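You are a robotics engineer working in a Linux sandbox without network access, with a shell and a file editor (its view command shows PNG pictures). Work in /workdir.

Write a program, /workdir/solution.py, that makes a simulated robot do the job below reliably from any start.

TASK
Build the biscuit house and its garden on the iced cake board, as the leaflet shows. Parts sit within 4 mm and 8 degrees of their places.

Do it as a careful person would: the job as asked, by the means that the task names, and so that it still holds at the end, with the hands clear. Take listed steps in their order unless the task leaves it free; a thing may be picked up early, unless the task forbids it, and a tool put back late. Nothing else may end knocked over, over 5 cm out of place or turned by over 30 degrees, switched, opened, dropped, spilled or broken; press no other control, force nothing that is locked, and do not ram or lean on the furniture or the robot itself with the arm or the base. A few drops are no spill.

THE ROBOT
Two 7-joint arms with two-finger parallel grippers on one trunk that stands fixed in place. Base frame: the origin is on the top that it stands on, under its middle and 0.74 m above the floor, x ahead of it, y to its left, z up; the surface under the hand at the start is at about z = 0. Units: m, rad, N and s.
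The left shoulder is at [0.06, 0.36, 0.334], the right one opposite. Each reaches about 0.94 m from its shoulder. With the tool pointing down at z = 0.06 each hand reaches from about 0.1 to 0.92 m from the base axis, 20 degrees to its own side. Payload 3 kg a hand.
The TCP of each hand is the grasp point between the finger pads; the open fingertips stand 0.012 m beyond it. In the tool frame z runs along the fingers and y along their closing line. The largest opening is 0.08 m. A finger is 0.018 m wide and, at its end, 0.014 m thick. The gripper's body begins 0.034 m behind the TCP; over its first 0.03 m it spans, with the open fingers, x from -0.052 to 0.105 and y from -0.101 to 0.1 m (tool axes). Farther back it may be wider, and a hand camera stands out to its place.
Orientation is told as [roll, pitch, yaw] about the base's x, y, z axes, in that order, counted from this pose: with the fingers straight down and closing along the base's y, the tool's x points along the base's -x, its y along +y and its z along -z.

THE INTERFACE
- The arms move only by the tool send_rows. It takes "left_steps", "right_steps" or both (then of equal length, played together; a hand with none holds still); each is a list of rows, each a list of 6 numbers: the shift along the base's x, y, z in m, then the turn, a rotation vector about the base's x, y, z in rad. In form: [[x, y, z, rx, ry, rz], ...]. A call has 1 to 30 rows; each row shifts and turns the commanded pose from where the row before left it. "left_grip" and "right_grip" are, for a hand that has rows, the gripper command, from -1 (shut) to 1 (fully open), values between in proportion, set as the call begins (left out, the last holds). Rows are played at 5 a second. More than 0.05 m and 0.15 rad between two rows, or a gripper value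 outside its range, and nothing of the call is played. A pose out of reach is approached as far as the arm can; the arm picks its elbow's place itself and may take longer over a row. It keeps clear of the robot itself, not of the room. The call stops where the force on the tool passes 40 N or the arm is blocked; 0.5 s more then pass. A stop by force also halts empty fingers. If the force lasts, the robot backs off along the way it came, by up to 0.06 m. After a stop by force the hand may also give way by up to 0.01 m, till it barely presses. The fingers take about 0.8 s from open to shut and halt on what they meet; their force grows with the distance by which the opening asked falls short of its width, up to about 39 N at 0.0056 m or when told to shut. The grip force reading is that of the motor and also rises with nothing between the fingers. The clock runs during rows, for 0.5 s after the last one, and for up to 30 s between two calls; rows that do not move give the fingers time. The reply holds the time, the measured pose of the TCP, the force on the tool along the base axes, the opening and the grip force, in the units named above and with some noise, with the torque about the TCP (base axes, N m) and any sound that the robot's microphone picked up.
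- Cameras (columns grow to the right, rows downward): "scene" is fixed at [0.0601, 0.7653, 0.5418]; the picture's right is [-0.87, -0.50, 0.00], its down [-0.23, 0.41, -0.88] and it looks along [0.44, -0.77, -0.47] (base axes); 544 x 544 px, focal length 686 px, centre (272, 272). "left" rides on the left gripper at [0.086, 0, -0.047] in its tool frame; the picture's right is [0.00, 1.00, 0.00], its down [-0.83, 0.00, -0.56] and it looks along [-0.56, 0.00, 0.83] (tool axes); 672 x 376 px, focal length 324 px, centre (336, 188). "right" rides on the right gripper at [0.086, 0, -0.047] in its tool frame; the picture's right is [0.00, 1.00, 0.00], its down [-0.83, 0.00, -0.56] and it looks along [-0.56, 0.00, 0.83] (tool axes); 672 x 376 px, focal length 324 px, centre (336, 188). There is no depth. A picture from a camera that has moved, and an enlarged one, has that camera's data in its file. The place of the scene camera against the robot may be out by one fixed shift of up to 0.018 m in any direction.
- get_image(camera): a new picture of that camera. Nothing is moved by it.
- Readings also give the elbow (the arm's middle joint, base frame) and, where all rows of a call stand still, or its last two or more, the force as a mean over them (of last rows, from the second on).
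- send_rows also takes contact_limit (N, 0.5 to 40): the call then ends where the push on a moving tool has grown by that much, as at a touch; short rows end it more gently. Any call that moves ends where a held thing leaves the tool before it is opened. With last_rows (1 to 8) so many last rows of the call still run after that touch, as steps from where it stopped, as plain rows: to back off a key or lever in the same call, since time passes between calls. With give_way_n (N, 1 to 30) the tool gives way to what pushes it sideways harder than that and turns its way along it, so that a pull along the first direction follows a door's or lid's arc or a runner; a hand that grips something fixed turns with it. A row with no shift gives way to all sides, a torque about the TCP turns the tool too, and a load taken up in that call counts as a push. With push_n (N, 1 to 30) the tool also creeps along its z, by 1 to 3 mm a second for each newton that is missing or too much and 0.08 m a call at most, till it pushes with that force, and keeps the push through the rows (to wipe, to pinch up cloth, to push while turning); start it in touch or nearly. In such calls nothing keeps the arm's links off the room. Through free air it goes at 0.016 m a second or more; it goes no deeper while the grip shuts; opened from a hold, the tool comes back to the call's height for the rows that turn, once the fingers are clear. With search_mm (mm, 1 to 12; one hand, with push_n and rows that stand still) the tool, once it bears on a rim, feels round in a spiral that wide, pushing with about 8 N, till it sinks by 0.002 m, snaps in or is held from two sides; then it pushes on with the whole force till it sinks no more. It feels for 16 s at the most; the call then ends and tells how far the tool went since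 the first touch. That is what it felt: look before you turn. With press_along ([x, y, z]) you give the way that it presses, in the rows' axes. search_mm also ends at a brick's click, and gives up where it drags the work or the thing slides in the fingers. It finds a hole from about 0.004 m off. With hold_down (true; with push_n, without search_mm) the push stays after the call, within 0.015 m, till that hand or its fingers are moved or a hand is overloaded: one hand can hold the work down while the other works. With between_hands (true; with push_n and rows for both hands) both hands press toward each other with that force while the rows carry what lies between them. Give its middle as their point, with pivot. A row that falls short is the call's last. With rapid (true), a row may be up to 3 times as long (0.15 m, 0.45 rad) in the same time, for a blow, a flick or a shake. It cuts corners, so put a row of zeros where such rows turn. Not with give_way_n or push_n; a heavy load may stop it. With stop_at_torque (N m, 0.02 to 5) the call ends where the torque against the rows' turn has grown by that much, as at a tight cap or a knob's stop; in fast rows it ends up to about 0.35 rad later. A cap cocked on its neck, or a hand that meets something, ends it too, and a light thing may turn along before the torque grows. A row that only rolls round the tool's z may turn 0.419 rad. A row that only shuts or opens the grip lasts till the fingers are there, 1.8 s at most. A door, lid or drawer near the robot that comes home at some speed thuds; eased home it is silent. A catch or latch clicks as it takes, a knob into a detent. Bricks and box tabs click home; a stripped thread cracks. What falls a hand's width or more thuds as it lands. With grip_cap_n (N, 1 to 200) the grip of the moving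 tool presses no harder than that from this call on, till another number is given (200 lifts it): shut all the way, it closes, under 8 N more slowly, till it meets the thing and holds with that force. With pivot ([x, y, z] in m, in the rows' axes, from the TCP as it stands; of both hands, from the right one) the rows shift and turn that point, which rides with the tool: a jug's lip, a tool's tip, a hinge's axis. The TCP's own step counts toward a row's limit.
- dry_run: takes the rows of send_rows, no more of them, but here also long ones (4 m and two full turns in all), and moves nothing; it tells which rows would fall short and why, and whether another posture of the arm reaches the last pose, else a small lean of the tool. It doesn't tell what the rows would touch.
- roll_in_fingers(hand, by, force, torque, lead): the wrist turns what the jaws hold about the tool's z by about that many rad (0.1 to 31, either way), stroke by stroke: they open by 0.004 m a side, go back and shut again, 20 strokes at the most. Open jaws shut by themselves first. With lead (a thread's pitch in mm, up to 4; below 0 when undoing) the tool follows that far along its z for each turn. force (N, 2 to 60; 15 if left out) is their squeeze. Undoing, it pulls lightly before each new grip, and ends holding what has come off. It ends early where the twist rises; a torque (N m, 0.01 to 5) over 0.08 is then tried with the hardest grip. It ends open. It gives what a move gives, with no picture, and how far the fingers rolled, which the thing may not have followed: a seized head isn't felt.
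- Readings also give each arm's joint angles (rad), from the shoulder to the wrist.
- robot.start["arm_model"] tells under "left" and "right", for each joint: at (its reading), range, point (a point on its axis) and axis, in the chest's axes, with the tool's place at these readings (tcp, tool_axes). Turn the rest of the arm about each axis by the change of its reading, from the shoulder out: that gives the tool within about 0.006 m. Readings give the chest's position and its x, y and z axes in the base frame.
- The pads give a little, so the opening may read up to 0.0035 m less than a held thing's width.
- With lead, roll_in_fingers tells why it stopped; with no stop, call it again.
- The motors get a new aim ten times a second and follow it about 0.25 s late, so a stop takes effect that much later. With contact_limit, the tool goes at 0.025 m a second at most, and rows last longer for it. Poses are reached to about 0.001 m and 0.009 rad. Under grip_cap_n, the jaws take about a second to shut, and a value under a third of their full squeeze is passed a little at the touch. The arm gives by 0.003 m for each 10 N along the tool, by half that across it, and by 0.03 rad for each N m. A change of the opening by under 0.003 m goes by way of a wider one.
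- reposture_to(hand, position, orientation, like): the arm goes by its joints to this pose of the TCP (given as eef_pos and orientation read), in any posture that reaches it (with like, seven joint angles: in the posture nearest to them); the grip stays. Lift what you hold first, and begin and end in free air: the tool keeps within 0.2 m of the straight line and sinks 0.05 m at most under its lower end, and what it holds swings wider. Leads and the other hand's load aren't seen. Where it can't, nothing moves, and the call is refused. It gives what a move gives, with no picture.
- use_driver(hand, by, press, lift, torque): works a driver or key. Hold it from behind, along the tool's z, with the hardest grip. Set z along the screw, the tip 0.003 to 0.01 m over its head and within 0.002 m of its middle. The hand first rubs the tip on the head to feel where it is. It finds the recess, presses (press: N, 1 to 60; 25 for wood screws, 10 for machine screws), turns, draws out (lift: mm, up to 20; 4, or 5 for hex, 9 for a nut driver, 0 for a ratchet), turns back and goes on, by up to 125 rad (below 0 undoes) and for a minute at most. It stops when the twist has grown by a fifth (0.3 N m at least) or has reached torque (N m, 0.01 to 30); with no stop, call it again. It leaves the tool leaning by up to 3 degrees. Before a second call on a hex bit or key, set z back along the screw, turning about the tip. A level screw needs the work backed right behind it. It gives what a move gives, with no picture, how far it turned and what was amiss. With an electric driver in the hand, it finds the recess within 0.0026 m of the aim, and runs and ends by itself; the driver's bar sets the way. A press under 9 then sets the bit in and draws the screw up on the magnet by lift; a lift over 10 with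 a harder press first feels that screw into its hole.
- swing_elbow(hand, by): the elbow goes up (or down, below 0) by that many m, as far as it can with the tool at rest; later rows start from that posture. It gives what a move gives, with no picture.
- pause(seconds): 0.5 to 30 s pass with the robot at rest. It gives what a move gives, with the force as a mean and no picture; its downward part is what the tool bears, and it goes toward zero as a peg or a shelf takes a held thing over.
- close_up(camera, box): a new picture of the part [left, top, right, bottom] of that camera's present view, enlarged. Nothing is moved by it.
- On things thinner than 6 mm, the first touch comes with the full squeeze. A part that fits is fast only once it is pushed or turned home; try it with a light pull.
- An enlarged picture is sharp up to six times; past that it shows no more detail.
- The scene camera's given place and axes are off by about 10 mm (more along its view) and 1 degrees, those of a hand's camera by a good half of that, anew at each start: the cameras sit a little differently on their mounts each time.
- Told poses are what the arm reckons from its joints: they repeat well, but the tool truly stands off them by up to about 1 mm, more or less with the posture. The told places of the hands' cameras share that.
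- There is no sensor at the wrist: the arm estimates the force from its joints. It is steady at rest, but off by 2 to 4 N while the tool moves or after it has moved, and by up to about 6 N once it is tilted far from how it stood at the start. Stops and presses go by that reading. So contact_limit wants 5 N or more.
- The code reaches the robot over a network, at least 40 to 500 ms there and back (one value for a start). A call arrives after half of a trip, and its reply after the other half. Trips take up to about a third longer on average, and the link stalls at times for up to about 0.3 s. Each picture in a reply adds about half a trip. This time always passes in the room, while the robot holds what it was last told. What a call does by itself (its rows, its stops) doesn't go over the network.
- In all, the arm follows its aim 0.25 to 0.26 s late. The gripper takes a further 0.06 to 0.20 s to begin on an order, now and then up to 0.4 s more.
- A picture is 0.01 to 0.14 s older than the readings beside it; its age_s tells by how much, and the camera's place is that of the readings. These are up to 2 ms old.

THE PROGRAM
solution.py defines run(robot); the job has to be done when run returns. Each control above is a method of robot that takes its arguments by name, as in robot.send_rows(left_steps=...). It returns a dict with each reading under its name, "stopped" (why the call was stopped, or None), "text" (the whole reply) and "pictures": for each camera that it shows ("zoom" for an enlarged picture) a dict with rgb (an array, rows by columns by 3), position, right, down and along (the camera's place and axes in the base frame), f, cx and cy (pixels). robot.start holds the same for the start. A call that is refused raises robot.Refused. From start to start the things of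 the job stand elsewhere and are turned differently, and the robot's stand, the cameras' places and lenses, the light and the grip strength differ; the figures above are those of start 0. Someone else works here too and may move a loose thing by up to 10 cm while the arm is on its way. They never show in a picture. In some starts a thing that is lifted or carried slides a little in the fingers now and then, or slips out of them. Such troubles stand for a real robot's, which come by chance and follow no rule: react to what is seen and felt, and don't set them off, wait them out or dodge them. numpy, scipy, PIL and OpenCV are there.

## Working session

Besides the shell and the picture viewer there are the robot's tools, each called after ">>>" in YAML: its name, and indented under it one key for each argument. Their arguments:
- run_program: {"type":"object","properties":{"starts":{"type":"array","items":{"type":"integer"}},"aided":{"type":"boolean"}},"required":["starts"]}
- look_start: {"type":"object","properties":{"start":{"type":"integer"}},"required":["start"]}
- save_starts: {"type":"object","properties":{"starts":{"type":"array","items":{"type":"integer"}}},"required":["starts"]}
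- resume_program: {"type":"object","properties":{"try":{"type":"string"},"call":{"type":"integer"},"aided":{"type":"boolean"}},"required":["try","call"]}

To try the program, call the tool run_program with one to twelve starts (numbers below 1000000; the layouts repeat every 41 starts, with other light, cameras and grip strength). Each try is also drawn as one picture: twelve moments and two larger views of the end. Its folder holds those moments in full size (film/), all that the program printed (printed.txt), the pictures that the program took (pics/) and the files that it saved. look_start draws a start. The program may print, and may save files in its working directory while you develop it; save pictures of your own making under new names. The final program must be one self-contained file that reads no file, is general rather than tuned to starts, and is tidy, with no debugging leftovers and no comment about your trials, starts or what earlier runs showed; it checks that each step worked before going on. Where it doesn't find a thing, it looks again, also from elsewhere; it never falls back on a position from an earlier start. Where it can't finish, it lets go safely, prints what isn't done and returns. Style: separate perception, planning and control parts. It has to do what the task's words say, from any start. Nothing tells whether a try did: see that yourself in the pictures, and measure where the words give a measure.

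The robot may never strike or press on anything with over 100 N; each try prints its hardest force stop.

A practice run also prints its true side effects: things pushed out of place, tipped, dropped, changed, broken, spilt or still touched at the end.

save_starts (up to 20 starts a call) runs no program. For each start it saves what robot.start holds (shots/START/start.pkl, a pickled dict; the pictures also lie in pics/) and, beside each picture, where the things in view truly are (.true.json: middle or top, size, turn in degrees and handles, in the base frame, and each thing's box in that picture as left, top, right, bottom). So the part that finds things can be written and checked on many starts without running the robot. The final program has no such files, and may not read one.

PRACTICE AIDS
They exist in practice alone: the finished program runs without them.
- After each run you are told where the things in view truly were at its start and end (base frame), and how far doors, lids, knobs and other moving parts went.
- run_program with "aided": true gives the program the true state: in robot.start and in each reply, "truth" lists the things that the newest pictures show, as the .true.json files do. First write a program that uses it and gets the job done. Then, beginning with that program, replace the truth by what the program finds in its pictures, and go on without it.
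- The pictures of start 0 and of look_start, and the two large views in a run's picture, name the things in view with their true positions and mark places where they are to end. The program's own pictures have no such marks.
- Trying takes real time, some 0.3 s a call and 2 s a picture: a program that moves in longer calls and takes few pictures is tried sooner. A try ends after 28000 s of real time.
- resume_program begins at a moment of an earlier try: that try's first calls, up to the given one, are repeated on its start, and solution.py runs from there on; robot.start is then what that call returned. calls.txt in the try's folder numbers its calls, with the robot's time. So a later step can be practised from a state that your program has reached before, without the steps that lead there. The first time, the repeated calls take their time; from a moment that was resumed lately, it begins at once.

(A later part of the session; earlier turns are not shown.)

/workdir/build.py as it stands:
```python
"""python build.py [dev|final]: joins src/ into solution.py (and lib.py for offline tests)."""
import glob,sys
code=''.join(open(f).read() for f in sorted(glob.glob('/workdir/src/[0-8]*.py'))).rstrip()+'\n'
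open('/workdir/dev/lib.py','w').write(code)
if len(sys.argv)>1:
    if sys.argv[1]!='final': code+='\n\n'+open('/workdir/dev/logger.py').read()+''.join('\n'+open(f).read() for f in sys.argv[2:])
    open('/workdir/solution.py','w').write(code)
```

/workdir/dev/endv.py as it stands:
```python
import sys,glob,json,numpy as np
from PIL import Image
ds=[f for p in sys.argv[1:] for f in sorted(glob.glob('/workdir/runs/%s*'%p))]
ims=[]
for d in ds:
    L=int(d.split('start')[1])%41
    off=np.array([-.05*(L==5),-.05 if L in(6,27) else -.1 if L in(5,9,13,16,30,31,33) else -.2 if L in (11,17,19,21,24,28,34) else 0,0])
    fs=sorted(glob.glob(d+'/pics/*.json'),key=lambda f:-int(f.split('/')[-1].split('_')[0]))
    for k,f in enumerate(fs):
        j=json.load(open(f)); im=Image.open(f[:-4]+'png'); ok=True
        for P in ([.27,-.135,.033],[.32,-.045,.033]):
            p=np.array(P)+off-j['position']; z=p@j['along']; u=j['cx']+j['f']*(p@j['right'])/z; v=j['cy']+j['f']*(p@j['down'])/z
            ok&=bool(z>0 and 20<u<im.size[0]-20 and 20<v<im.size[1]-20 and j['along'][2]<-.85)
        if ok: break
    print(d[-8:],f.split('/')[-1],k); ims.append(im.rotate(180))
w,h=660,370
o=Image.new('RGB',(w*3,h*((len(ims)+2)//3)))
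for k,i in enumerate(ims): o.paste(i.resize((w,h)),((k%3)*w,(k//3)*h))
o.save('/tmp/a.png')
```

```bash
cd /workdir && python dev/endv.py 036
```

```text
start307 676_left.json 4
start308 831_left.json 6
start309 639_left.json 7
start310 632_left.json 5
start311 687_left.json 9
start312 739_left.json 4
start313 713_left.json 1
```

View /tmp/a.png

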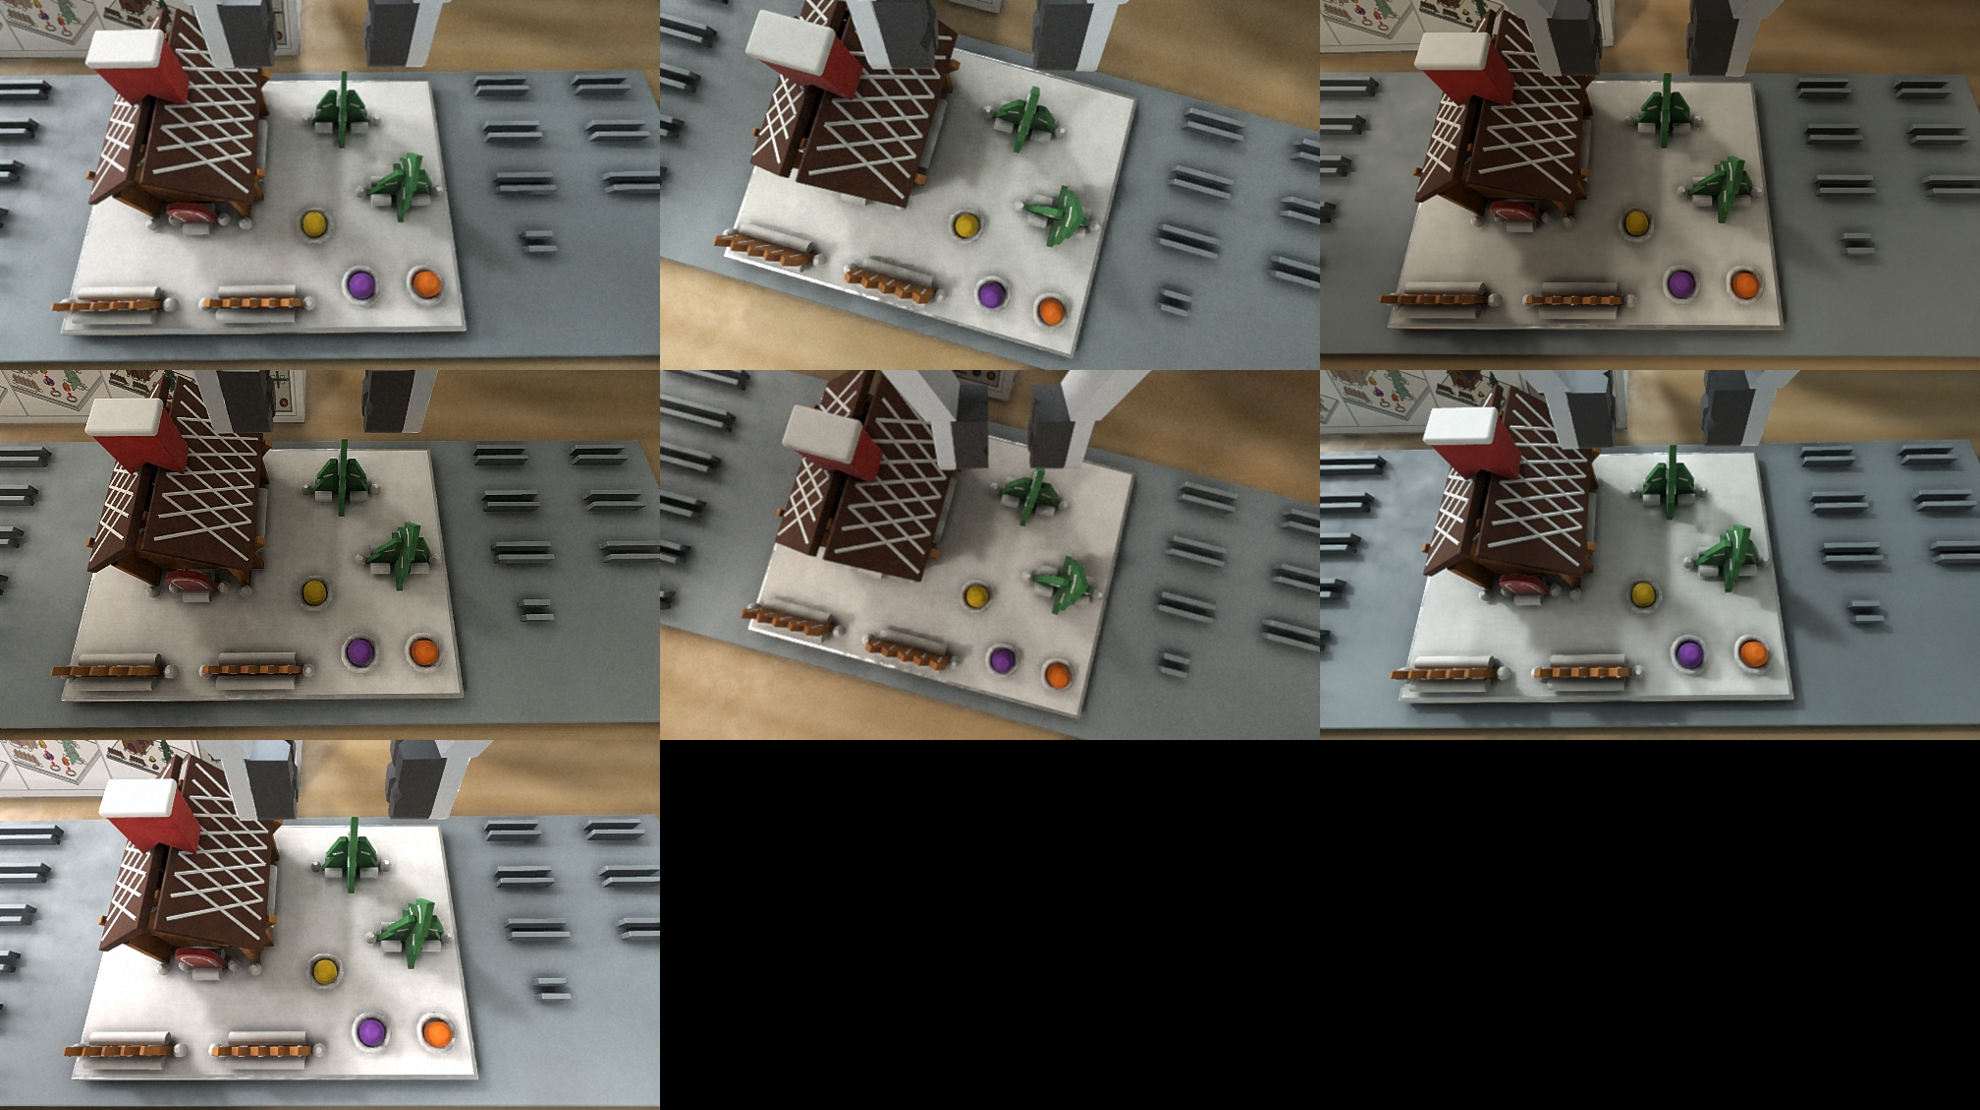

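>>> run_program:
  starts: [314,315,316,317,318,319,320]

```text
start 314: the program ran to its end; ended at 1275 s after 593 calls; force stops 0; side effects: none; picture: runs/037_start314/film.png
truly, at the start (base frame, m): biscuit wall middle [0.24, 0.235, 0.039], turned -90.0 degrees; biscuit roof middle [0.332, 0.235, 0.045], turned -90.0 degrees; biscuit gable middle [0.424, 0.235, 0.06], turned -90.0 degrees; biscuit fence middle [0.36, -0.29, 0.027], turned -90.0 degrees; short tree half middle [0.415, -0.29, 0.034], turned -90.0 degrees; tall tree half middle [0.47, -0.29, 0.048], turned -90.0 degrees; biscuit wall middle [0.286, 0.235, 0.039], turned -90.0 degrees; biscuit roof middle [0.378, 0.235, 0.045], turned -90.0 degrees; biscuit gable middle [0.47, 0.235, 0.06], turned -90.0 degrees; biscuit fence middle [0.36, -0.395, 0.027], turned -90.0 degrees; short tree half middle [0.415, -0.395, 0.034], turned -90.0 degrees; tall tree half middle [0.47, -0.395, 0.048], turned -90.0 degrees; biscuit door middle [0.305, -0.29, 0.032], turned -90.0 degrees; biscuit chimney middle [0.24, -0.452, 0.031], turned 144.0 degrees; yellow gumdrop middle [0.51, -0.253, 0.01], turned -157.0 degrees; purple gumdrop middle [0.177, -0.096, 0.01], turned 6.0 degrees
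truly, at the end (base frame, m): biscuit wall middle [0.389, 0.045, 0.052], turned 180.0 degrees; biscuit roof middle [0.39, -0.025, 0.101], turned 0.0 degrees; biscuit gable middle [0.434, 0.005, 0.073], turned 90.0 degrees; biscuit fence middle [0.257, 0.06, 0.04], turned -89.0 degrees; short tree half middle [0.423, -0.119, 0.047], turned -91.0 degrees; tall tree half middle [0.423, -0.12, 0.061], turned 0.0 degrees; biscuit wall middle [0.39, -0.035, 0.052], turned -180.0 degrees; biscuit roof middle [0.39, 0.035, 0.101], turned 0.0 degrees; biscuit gable middle [0.346, 0.005, 0.073], turned -90.0 degrees; biscuit fence middle [0.257, -0.05, 0.04], turned 90.0 degrees; short tree half middle [0.35, -0.17, 0.047], turned -89.0 degrees; tall tree half middle [0.35, -0.171, 0.061], turned 179.0 degrees; biscuit door middle [0.326, 0.005, 0.045], turned 91.0 degrees; biscuit chimney middle [0.388, 0.005, 0.138], turned 90.0 degrees; yellow gumdrop middle [0.319, -0.095, 0.033], turned -94.0 degrees; purple gumdrop middle [0.27, -0.133, 0.033], turned 15.0 degrees
The house and its garden are built.

start 315: the program ran to its end; ended at 1515 s after 669 calls; force stops 0; side effects: none; picture: runs/037_start315/film.png
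truly, at the start (base frame, m): biscuit wall middle [0.24, 0.085, 0.039], turned -90.0 degrees; biscuit roof middle [0.332, 0.085, 0.045], turned -90.0 degrees; biscuit gable middle [0.424, 0.085, 0.06], turned -90.0 degrees; biscuit fence middle [0.36, -0.44, 0.027], turned -90.0 degrees; short tree half middle [0.415, -0.44, 0.034], turned -90.0 degrees; tall tree half middle [0.47, -0.44, 0.048], turned -90.0 degrees; biscuit wall middle [0.286, 0.085, 0.039], turned -90.0 degrees; biscuit roof middle [0.378, 0.085, 0.045], turned -90.0 degrees; biscuit gable middle [0.47, 0.085, 0.06], turned -90.0 degrees; biscuit fence middle [0.36, -0.545, 0.027], turned -90.0 degrees; short tree half middle [0.415, -0.545, 0.034], turned -90.0 degrees; tall tree half middle [0.47, -0.545, 0.048], turned -90.0 degrees; biscuit door middle [0.305, -0.44, 0.032], turned -90.0 degrees; biscuit chimney middle [0.543, -0.522, 0.021], turned 82.0 degrees; yellow gumdrop middle [0.381, -0.655, 0.009], turned -152.0 degrees; biscuit house leaflet middle [0.621, 0.002, 0.133], turned -88.0 degrees
truly, at the end (base frame, m): biscuit wall middle [0.39, -0.185, 0.052], turned 180.0 degrees; biscuit roof middle [0.39, -0.115, 0.102], turned 180.0 degrees; biscuit gable middle [0.346, -0.145, 0.073], turned -90.0 degrees; biscuit fence middle [0.256, -0.09, 0.04], turned -90.0 degrees; short tree half middle [0.423, -0.27, 0.047], turned -90.0 degrees; tall tree half middle [0.422, -0.269, 0.061], turned -180.0 degrees; biscuit wall middle [0.39, -0.105, 0.052], turned 180.0 degrees; biscuit roof middle [0.39, -0.175, 0.102], turned 0.0 degrees; biscuit gable middle [0.435, -0.145, 0.073], turned -90.0 degrees; biscuit fence middle [0.258, -0.201, 0.04], turned 90.0 degrees; short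 tree half middle [0.35, -0.32, 0.047], turned -90.0 degrees; tall tree half middle [0.349, -0.32, 0.061], turned 179.0 degrees; biscuit door middle [0.326, -0.145, 0.045], turned 89.0 degrees; biscuit chimney middle [0.391, -0.145, 0.138], turned 90.0 degrees; yellow gumdrop middle [0.319, -0.245, 0.033], turned 119.0 degrees; purple gumdrop middle [0.27, -0.283, 0.033], turned 92.0 degrees
At the purple gumdrop: it has slid in the fingers.
The house and its garden are built.

start 316: the program ran to its end; ended at 1376 s after 682 calls; force stops 0; side effects: none; picture: runs/037_start316/film.png
truly, at the start (base frame, m): biscuit wall middle [0.24, 0.285, 0.039], turned -90.0 degrees; biscuit roof middle [0.332, 0.285, 0.045], turned -90.0 degrees; biscuit gable middle [0.424, 0.285, 0.06], turned -90.0 degrees; biscuit fence middle [0.36, -0.24, 0.027], turned -90.0 degrees; short tree half middle [0.415, -0.24, 0.034], turned -90.0 degrees; tall tree half middle [0.47, -0.24, 0.048], turned -90.0 degrees; biscuit wall middle [0.286, 0.285, 0.039], turned -90.0 degrees; biscuit roof middle [0.378, 0.285, 0.045], turned -90.0 degrees; biscuit gable middle [0.47, 0.285, 0.06], turned -90.0 degrees; biscuit fence middle [0.36, -0.345, 0.027], turned -90.0 degrees; short tree half middle [0.415, -0.345, 0.034], turned -90.0 degrees; tall tree half middle [0.47, -0.345, 0.048], turned -90.0 degrees; biscuit door middle [0.305, -0.24, 0.032], turned -90.0 degrees; biscuit chimney middle [0.304, -0.438, 0.021], turned -117.0 degrees; yellow gumdrop middle [0.56, -0.34, 0.01], turned -60.0 degrees; purple gumdrop middle [0.453, -0.422, 0.01], turned 65.0 degrees
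truly, at the end (base frame, m): biscuit wall middle [0.39, 0.095, 0.052], turned 179.0 degrees; biscuit roof middle [0.39, 0.025, 0.101], turned 0.0 degrees; biscuit gable middle [0.433, 0.055, 0.073], turned 90.0 degrees; biscuit fence middle [0.257, 0.11, 0.04], turned -90.0 degrees; short tree half middle [0.423, -0.069, 0.047], turned -90.0 degrees; tall tree half middle [0.422, -0.07, 0.061], turned -1.0 degrees; biscuit wall middle [0.39, 0.015, 0.052], turned 180.0 degrees; biscuit roof middle [0.39, 0.085, 0.101], turned 0.0 degrees; biscuit gable middle [0.346, 0.055, 0.073], turned -90.0 degrees; biscuit fence middle [0.257, 0.001, 0.04], turned 89.0 degrees; short tree half middle [0.35, -0.119, 0.047], turned -90.0 degrees; tall tree half middle [0.35, -0.118, 0.061], turned 180.0 degrees; biscuit door middle [0.326, 0.055, 0.045], turned 90.0 degrees; biscuit chimney middle [0.39, 0.055, 0.137], turned -90.0 degrees; yellow gumdrop middle [0.32, -0.045, 0.033], turned 117.0 degrees; purple gumdrop middle [0.27, -0.083, 0.033], turned -26.0 degrees
At the chimney: the chimney is not where it was.
At the chimney: it has slid in the fingers.
The house and its garden are built.

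start 317: the program ran to its end; ended at 1319 s after 611 calls; force stops 0; side effects: none; picture: runs/037_start317/film.png
truly, at the start (base frame, m): biscuit wall middle [0.24, 0.185, 0.039], turned -90.0 degrees; biscuit roof middle [0.332, 0.185, 0.045], turned -90.0 degrees; biscuit gable middle [0.424, 0.185, 0.06], turned -90.0 degrees; biscuit fence middle [0.36, -0.34, 0.027], turned -90.0 degrees; short tree half middle [0.415, -0.34, 0.034], turned -90.0 degrees; tall tree half middle [0.47, -0.34, 0.048], turned -90.0 degrees; biscuit wall middle [0.286, 0.185, 0.039], turned -90.0 degrees; biscuit roof middle [0.378, 0.185, 0.045], turned -90.0 degrees; biscuit gable middle [0.47, 0.185, 0.06], turned -90.0 degrees; biscuit fence middle [0.36, -0.445, 0.027], turned -90.0 degrees; short tree half middle [0.415, -0.445, 0.034], turned -90.0 degrees; tall tree half middle [0.47, -0.445, 0.048], turned -90.0 degrees; biscuit door middle [0.305, -0.34, 0.032], turned -90.0 degrees; biscuit chimney middle [0.159, -0.462, 0.021], turned -71.0 degrees; yellow gumdrop middle [0.203, -0.192, 0.01], turned 155.0 degrees; purple gumdrop middle [0.522, -0.363, 0.01], turned -108.0 degrees
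truly, at the end (base frame, m): biscuit wall middle [0.39, -0.085, 0.052], turned 180.0 degrees; biscuit roof middle [0.39, -0.015, 0.101], turned -180.0 degrees; biscuit gable middle [0.347, -0.045, 0.073], turned -90.0 degrees; biscuit fence middle [0.257, 0.011, 0.04], turned -90.0 degrees; short tree half middle [0.35, -0.219, 0.047], turned -89.0 degrees; tall tree half middle [0.423, -0.17, 0.061], turned 180.0 degrees; biscuit wall middle [0.391, -0.005, 0.052], turned 180.0 degrees; biscuit roof middle [0.39, -0.075, 0.101], turned 0.0 degrees; biscuit gable middle [0.434, -0.045, 0.073], turned -90.0 degrees; biscuit fence middle [0.258, -0.1, 0.04], turned 90.0 degrees; short tree half middle [0.423, -0.17, 0.047], turned -90.0 degrees; tall tree half middle [0.35, -0.22, 0.061], turned 0.0 degrees; biscuit door middle [0.327, -0.045, 0.045], turned 90.0 degrees; biscuit chimney middle [0.39, -0.045, 0.137], turned 90.0 degrees; yellow gumdrop middle [0.319, -0.144, 0.033], turned -99.0 degrees; purple gumdrop middle [0.27, -0.183, 0.033], turned 103.0 degrees
At the purple gumdrop: the purple gumdrop is not where it was.
The house and its garden are built.

start 318: the program ran to its end; ended at 1393 s after 651 calls; force stops 1, the hardest at 40 N; side effects: none; picture: runs/037_start318/film.png
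truly, at the start (base frame, m): biscuit wall middle [0.24, 0.185, 0.039], turned -90.0 degrees; biscuit roof middle [0.332, 0.185, 0.045], turned -90.0 degrees; biscuit gable middle [0.424, 0.185, 0.06], turned -90.0 degrees; biscuit fence middle [0.36, -0.34, 0.027], turned -90.0 degrees; short tree half middle [0.415, -0.34, 0.034], turned -90.0 degrees; tall tree half middle [0.47, -0.34, 0.048], turned -90.0 degrees; biscuit wall middle [0.286, 0.185, 0.039], turned -90.0 degrees; biscuit roof middle [0.378, 0.185, 0.045], turned -90.0 degrees; biscuit gable middle [0.47, 0.185, 0.06], turned -90.0 degrees; biscuit fence middle [0.36, -0.445, 0.027], turned -90.0 degrees; short tree half middle [0.415, -0.445, 0.034], turned -90.0 degrees; tall tree half middle [0.47, -0.445, 0.048], turned -90.0 degrees; biscuit door middle [0.305, -0.34, 0.032], turned -90.0 degrees; biscuit chimney middle [0.544, -0.238, 0.021], turned 87.0 degrees; yellow gumdrop middle [0.33, -0.517, 0.01], turned 95.0 degrees; purple gumdrop middle [0.269, -0.368, 0.02], turned -130.0 degrees
truly, at the end (base frame, m): biscuit wall middle [0.39, -0.085, 0.052], turned -180.0 degrees; biscuit roof middle [0.39, -0.015, 0.101], turned 0.0 degrees; biscuit gable middle [0.346, -0.046, 0.073], turned -90.0 degrees; biscuit fence middle [0.257, 0.01, 0.04], turned -90.0 degrees; short tree half middle [0.35, -0.22, 0.047], turned -89.0 degrees; tall tree half middle [0.35, -0.22, 0.061], turned 180.0 degrees; biscuit wall middle [0.391, -0.005, 0.052], turned 180.0 degrees; biscuit roof middle [0.39, -0.076, 0.101], turned 0.0 degrees; biscuit gable middle [0.435, -0.045, 0.073], turned -90.0 degrees; biscuit fence middle [0.257, -0.1, 0.04], turned 90.0 degrees; short tree half middle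 [0.423, -0.169, 0.047], turned -91.0 degrees; tall tree half middle [0.424, -0.169, 0.061], turned 180.0 degrees; biscuit door middle [0.326, -0.045, 0.045], turned 89.0 degrees; biscuit chimney middle [0.39, -0.046, 0.137], turned 90.0 degrees; yellow gumdrop middle [0.32, -0.145, 0.033], turned -69.0 degrees; purple gumdrop middle [0.27, -0.183, 0.033], turned 82.0 degrees
At the orange gumdrop: it has slid in the fingers.
The house and its garden are built.

start 319: the program ran to its end; ended at 1256 s after 606 calls; force stops 0; side effects: none; picture: runs/037_start319/film.png
truly, at the start (base frame, m): biscuit wall middle [0.24, 0.285, 0.039], turned -90.0 degrees; biscuit roof middle [0.332, 0.285, 0.045], turned -90.0 degrees; biscuit gable middle [0.424, 0.285, 0.06], turned -90.0 degrees; biscuit fence middle [0.36, -0.24, 0.027], turned -90.0 degrees; short tree half middle [0.415, -0.24, 0.034], turned -90.0 degrees; tall tree half middle [0.47, -0.24, 0.048], turned -90.0 degrees; biscuit wall middle [0.286, 0.285, 0.039], turned -90.0 degrees; biscuit roof middle [0.378, 0.285, 0.045], turned -90.0 degrees; biscuit gable middle [0.47, 0.285, 0.06], turned -90.0 degrees; biscuit fence middle [0.36, -0.345, 0.027], turned -90.0 degrees; short tree half middle [0.415, -0.345, 0.034], turned -90.0 degrees; tall tree half middle [0.47, -0.345, 0.048], turned -90.0 degrees; biscuit door middle [0.305, -0.24, 0.032], turned -90.0 degrees; biscuit chimney middle [0.192, -0.406, 0.021], turned 170.0 degrees; yellow gumdrop middle [0.386, -0.377, 0.02], turned -179.0 degrees; purple gumdrop middle [0.172, 0.066, 0.01], turned 67.0 degrees
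truly, at the end (base frame, m): biscuit wall middle [0.391, 0.095, 0.052], turned -180.0 degrees; biscuit roof middle [0.391, 0.025, 0.102], turned 0.0 degrees; biscuit gable middle [0.434, 0.055, 0.073], turned 90.0 degrees; biscuit fence middle [0.256, 0.11, 0.04], turned -90.0 degrees; short tree half middle [0.423, -0.07, 0.047], turned -90.0 degrees; tall tree half middle [0.423, -0.069, 0.061], turned 180.0 degrees; biscuit wall middle [0.391, 0.016, 0.052], turned -180.0 degrees; biscuit roof middle [0.39, 0.086, 0.102], turned -180.0 degrees; biscuit gable middle [0.346, 0.055, 0.073], turned -90.0 degrees; biscuit fence middle [0.257, 0.001, 0.04], turned 90.0 degrees; short tree half middle [0.349, -0.12, 0.047], turned -90.0 degrees; tall tree half middle [0.349, -0.119, 0.061], turned -180.0 degrees; biscuit door middle [0.326, 0.056, 0.045], turned 91.0 degrees; biscuit chimney middle [0.39, 0.055, 0.138], turned -90.0 degrees; yellow gumdrop middle [0.32, -0.045, 0.033], turned -106.0 degrees; purple gumdrop middle [0.269, -0.083, 0.033], turned 59.0 degrees
The house and its garden are built.

start 320: the program ran to its end; ended at 1170 s after 563 calls; force stops 0; side effects: none; picture: runs/037_start320/film.png
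truly, at the start (base frame, m): biscuit wall middle [0.24, 0.185, 0.039], turned -90.0 degrees; biscuit roof middle [0.332, 0.185, 0.045], turned -90.0 degrees; biscuit gable middle [0.424, 0.185, 0.06], turned -90.0 degrees; biscuit fence middle [0.36, -0.34, 0.027], turned -90.0 degrees; short tree half middle [0.415, -0.34, 0.034], turned -90.0 degrees; tall tree half middle [0.47, -0.34, 0.048], turned -90.0 degrees; biscuit wall middle [0.286, 0.185, 0.039], turned -90.0 degrees; biscuit roof middle [0.378, 0.185, 0.045], turned -90.0 degrees; biscuit gable middle [0.47, 0.185, 0.06], turned -90.0 degrees; biscuit fence middle [0.36, -0.445, 0.027], turned -90.0 degrees; short tree half middle [0.415, -0.445, 0.034], turned -90.0 degrees; tall tree half middle [0.47, -0.445, 0.048], turned -90.0 degrees; biscuit door middle [0.305, -0.34, 0.032], turned -90.0 degrees; biscuit chimney middle [0.16, -0.227, 0.021], turned 49.0 degrees; yellow gumdrop middle [0.537, -0.304, 0.01], turned 72.0 degrees; purple gumdrop middle [0.179, -0.143, 0.01], turned 8.0 degrees
truly, at the end (base frame, m): biscuit wall middle [0.391, -0.084, 0.052], turned -180.0 degrees; biscuit roof middle [0.389, -0.015, 0.101], turned 180.0 degrees; biscuit gable middle [0.434, -0.045, 0.073], turned -90.0 degrees; biscuit fence middle [0.257, 0.01, 0.04], turned -90.0 degrees; short tree half middle [0.423, -0.171, 0.047], turned -91.0 degrees; tall tree half middle [0.424, -0.17, 0.061], turned 0.0 degrees; biscuit wall middle [0.39, -0.004, 0.052], turned -180.0 degrees; biscuit roof middle [0.389, -0.075, 0.101], turned 0.0 degrees; biscuit gable middle [0.345, -0.045, 0.073], turned -90.0 degrees; biscuit fence middle [0.257, -0.1, 0.04], turned 90.0 degrees; short tree half middle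 [0.349, -0.22, 0.047], turned -89.0 degrees; tall tree half middle [0.35, -0.22, 0.061], turned 0.0 degrees; biscuit door middle [0.326, -0.046, 0.045], turned 90.0 degrees; biscuit chimney middle [0.39, -0.045, 0.138], turned 90.0 degrees; yellow gumdrop middle [0.32, -0.145, 0.033], turned -166.0 degrees; purple gumdrop middle [0.27, -0.183, 0.033], turned 7.0 degrees
The house and its garden are built.
```

```bash
cd /workdir && python dev/endv.py 037 >/dev/null; cat runs/037_start318/printed.txt; awk 'NF>4' runs/037_start318/calls.txt | head; ls runs/037_start318/film; ls runs/037_start318/pics | wc -l; cat runs/037_start318/pics/$(ls runs/037_start318/pics | grep json | tail -1)
```

```text
At the orange gumdrop: it has slid in the fingers.
The house and its garden are built.
00_0s.png
01_34s.png
02_88s.png
03_151s.png
04_211s.png
05_334s.png
06_465s.png
07_718s.png
08_841s.png
09_988s.png
10_1224s.png
11_1393s.png
338
{"position": [0.4347, -0.0651, 0.2917], "right": [-1.0, 0.004, -0.001], "down": [0.0039, 0.9963, 0.0861], "along": [0.0013, 0.0861, -0.9963], "f": 444.9, "cx": 328.2, "cy": 169.8, "age_s": 0.045}
```

View /workdir/runs/037_start318/film.png

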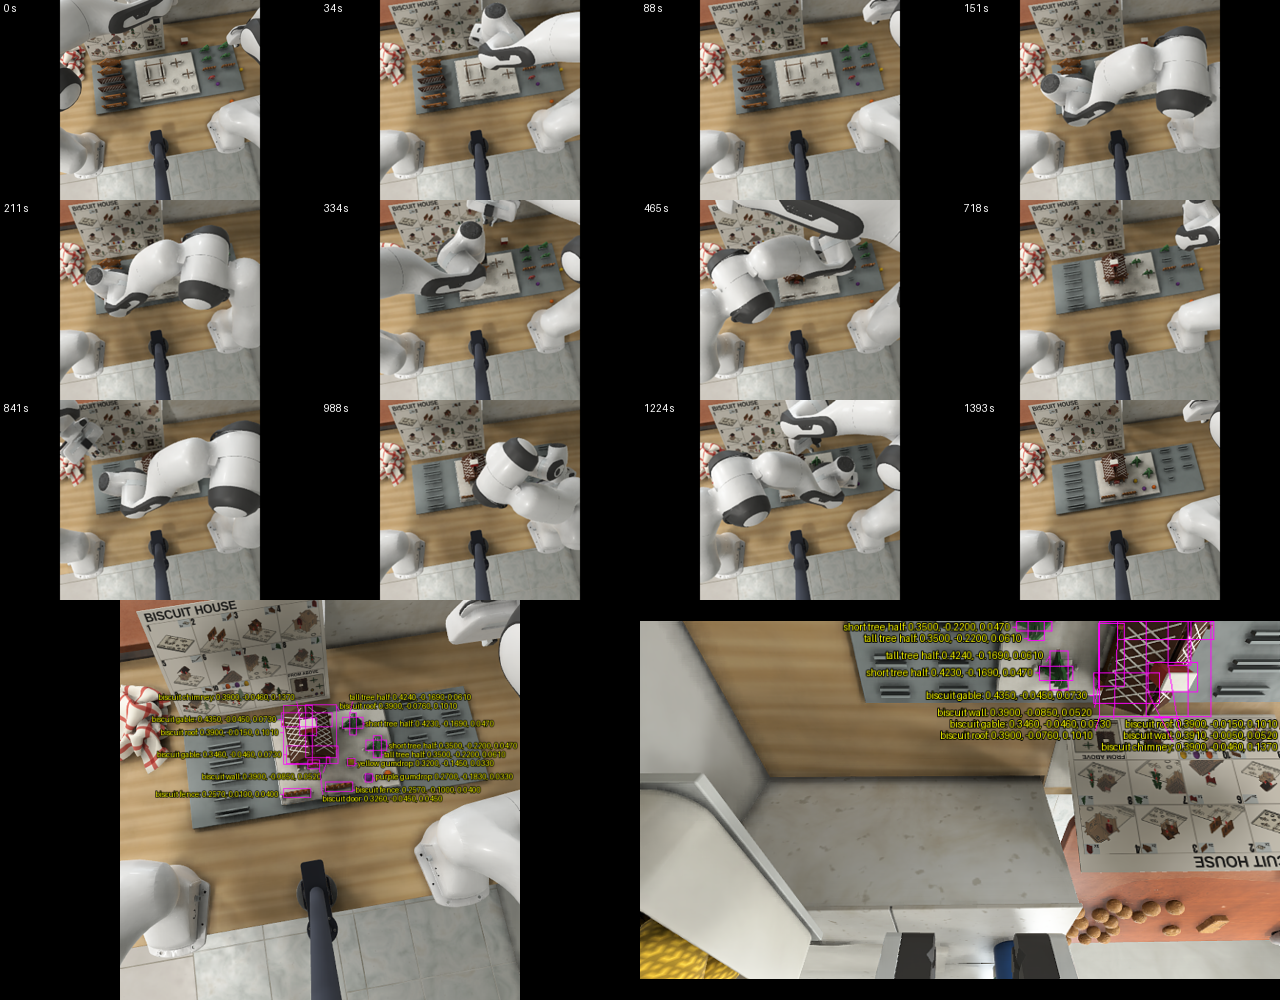

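View /tmp/a.png

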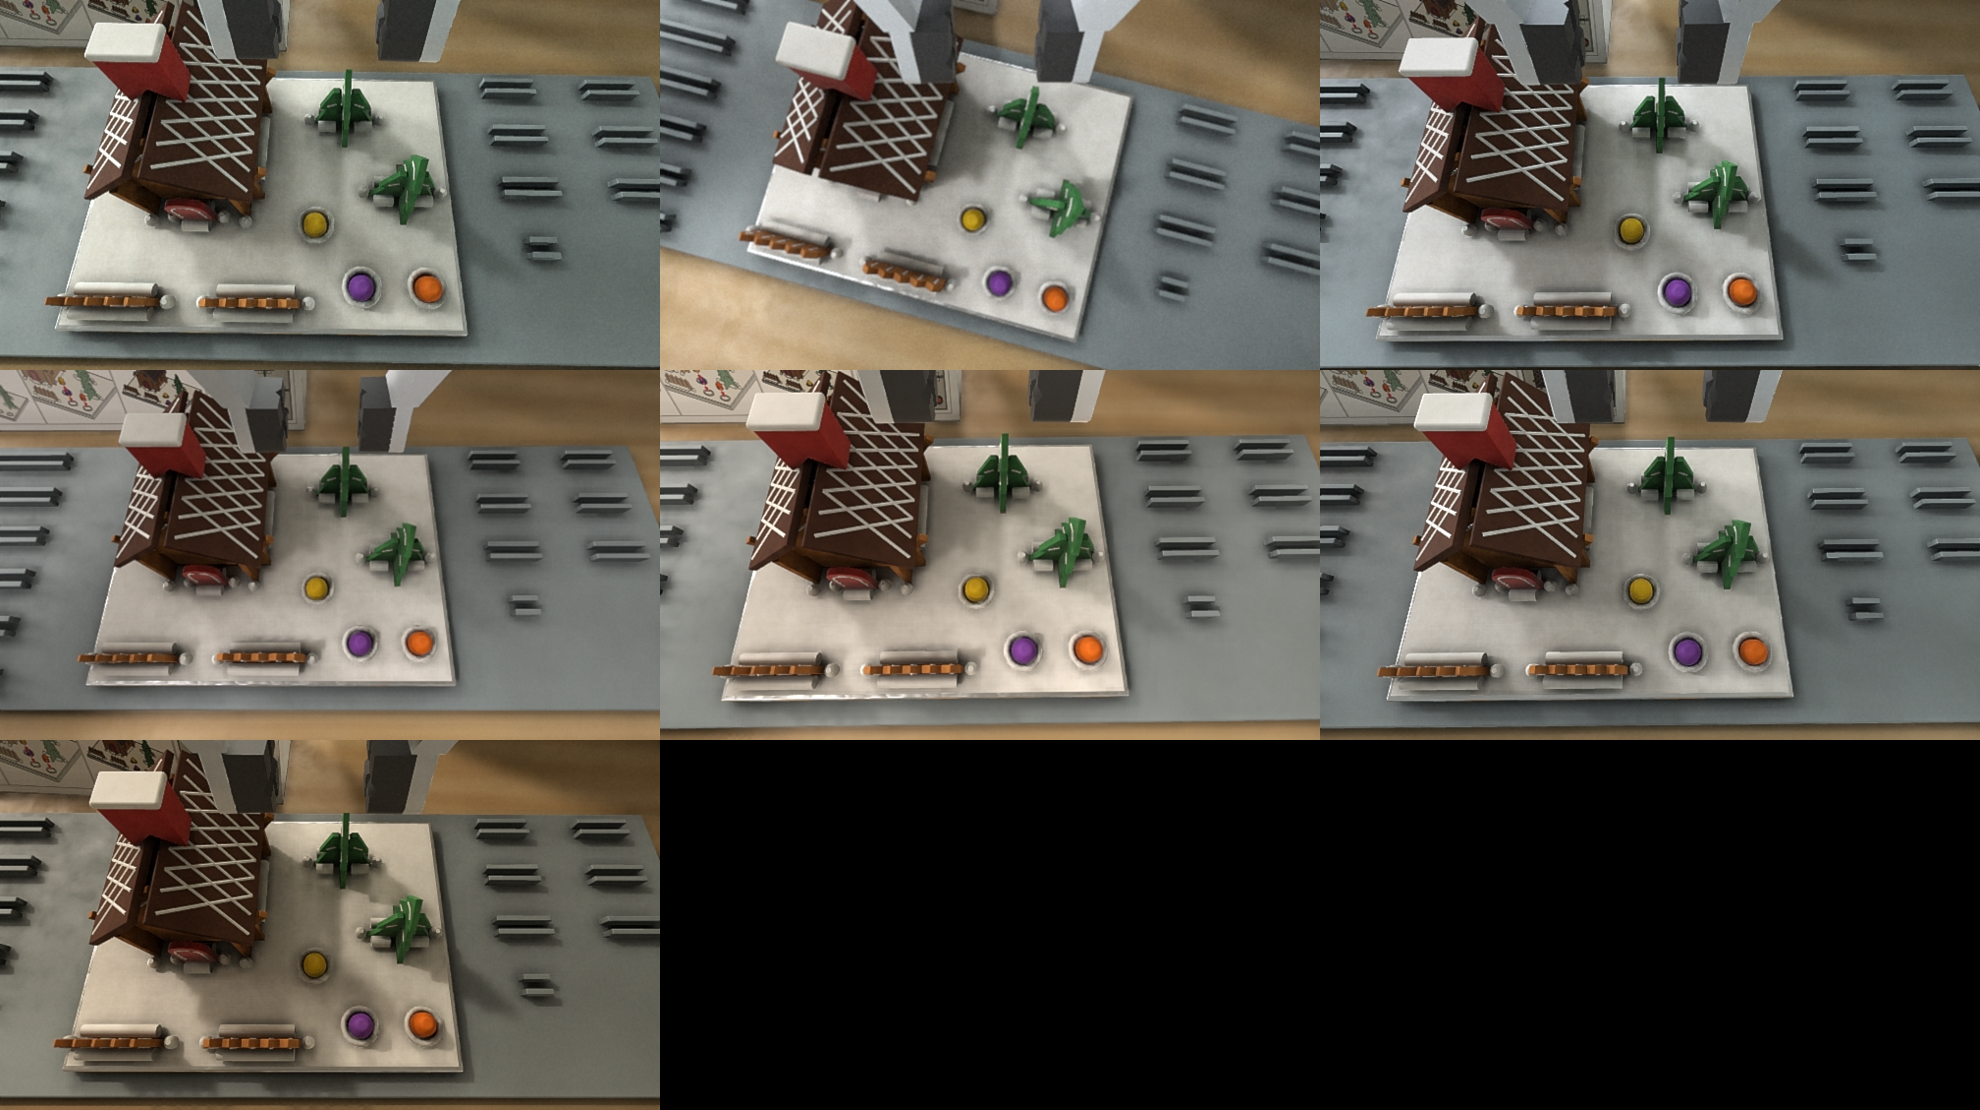

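```bash
cd /workdir && cp solution.py /tmp/final_v035.py && python build.py dev && cat dev/forces.py
```

```text
import sys,re,glob
for f in sorted(sum([glob.glob(f'/workdir/runs/{a}*') for a in sys.argv[2:]],[])):
    out=[]; what=''
    for l in open(f+'/log.txt'):
        if m:=re.search(r'>> (take|hand_over|set_down|let_go)',l): what=m[1][:4]
        if m:=re.search(r'>> advance (\w+)',l): k=m[1][:2]
        if m:=re.search(r' F (\[.*?\])',l):
            F=eval(m[1]); n=sum(x*x for x in F)**.5
            if n>float(sys.argv[1]): out.append('%s %s %s %s'%(l.split()[0][1:],k,what,[round(x) for x in F]))
    print(f.split('/')[-1],'; '.join(out))
```

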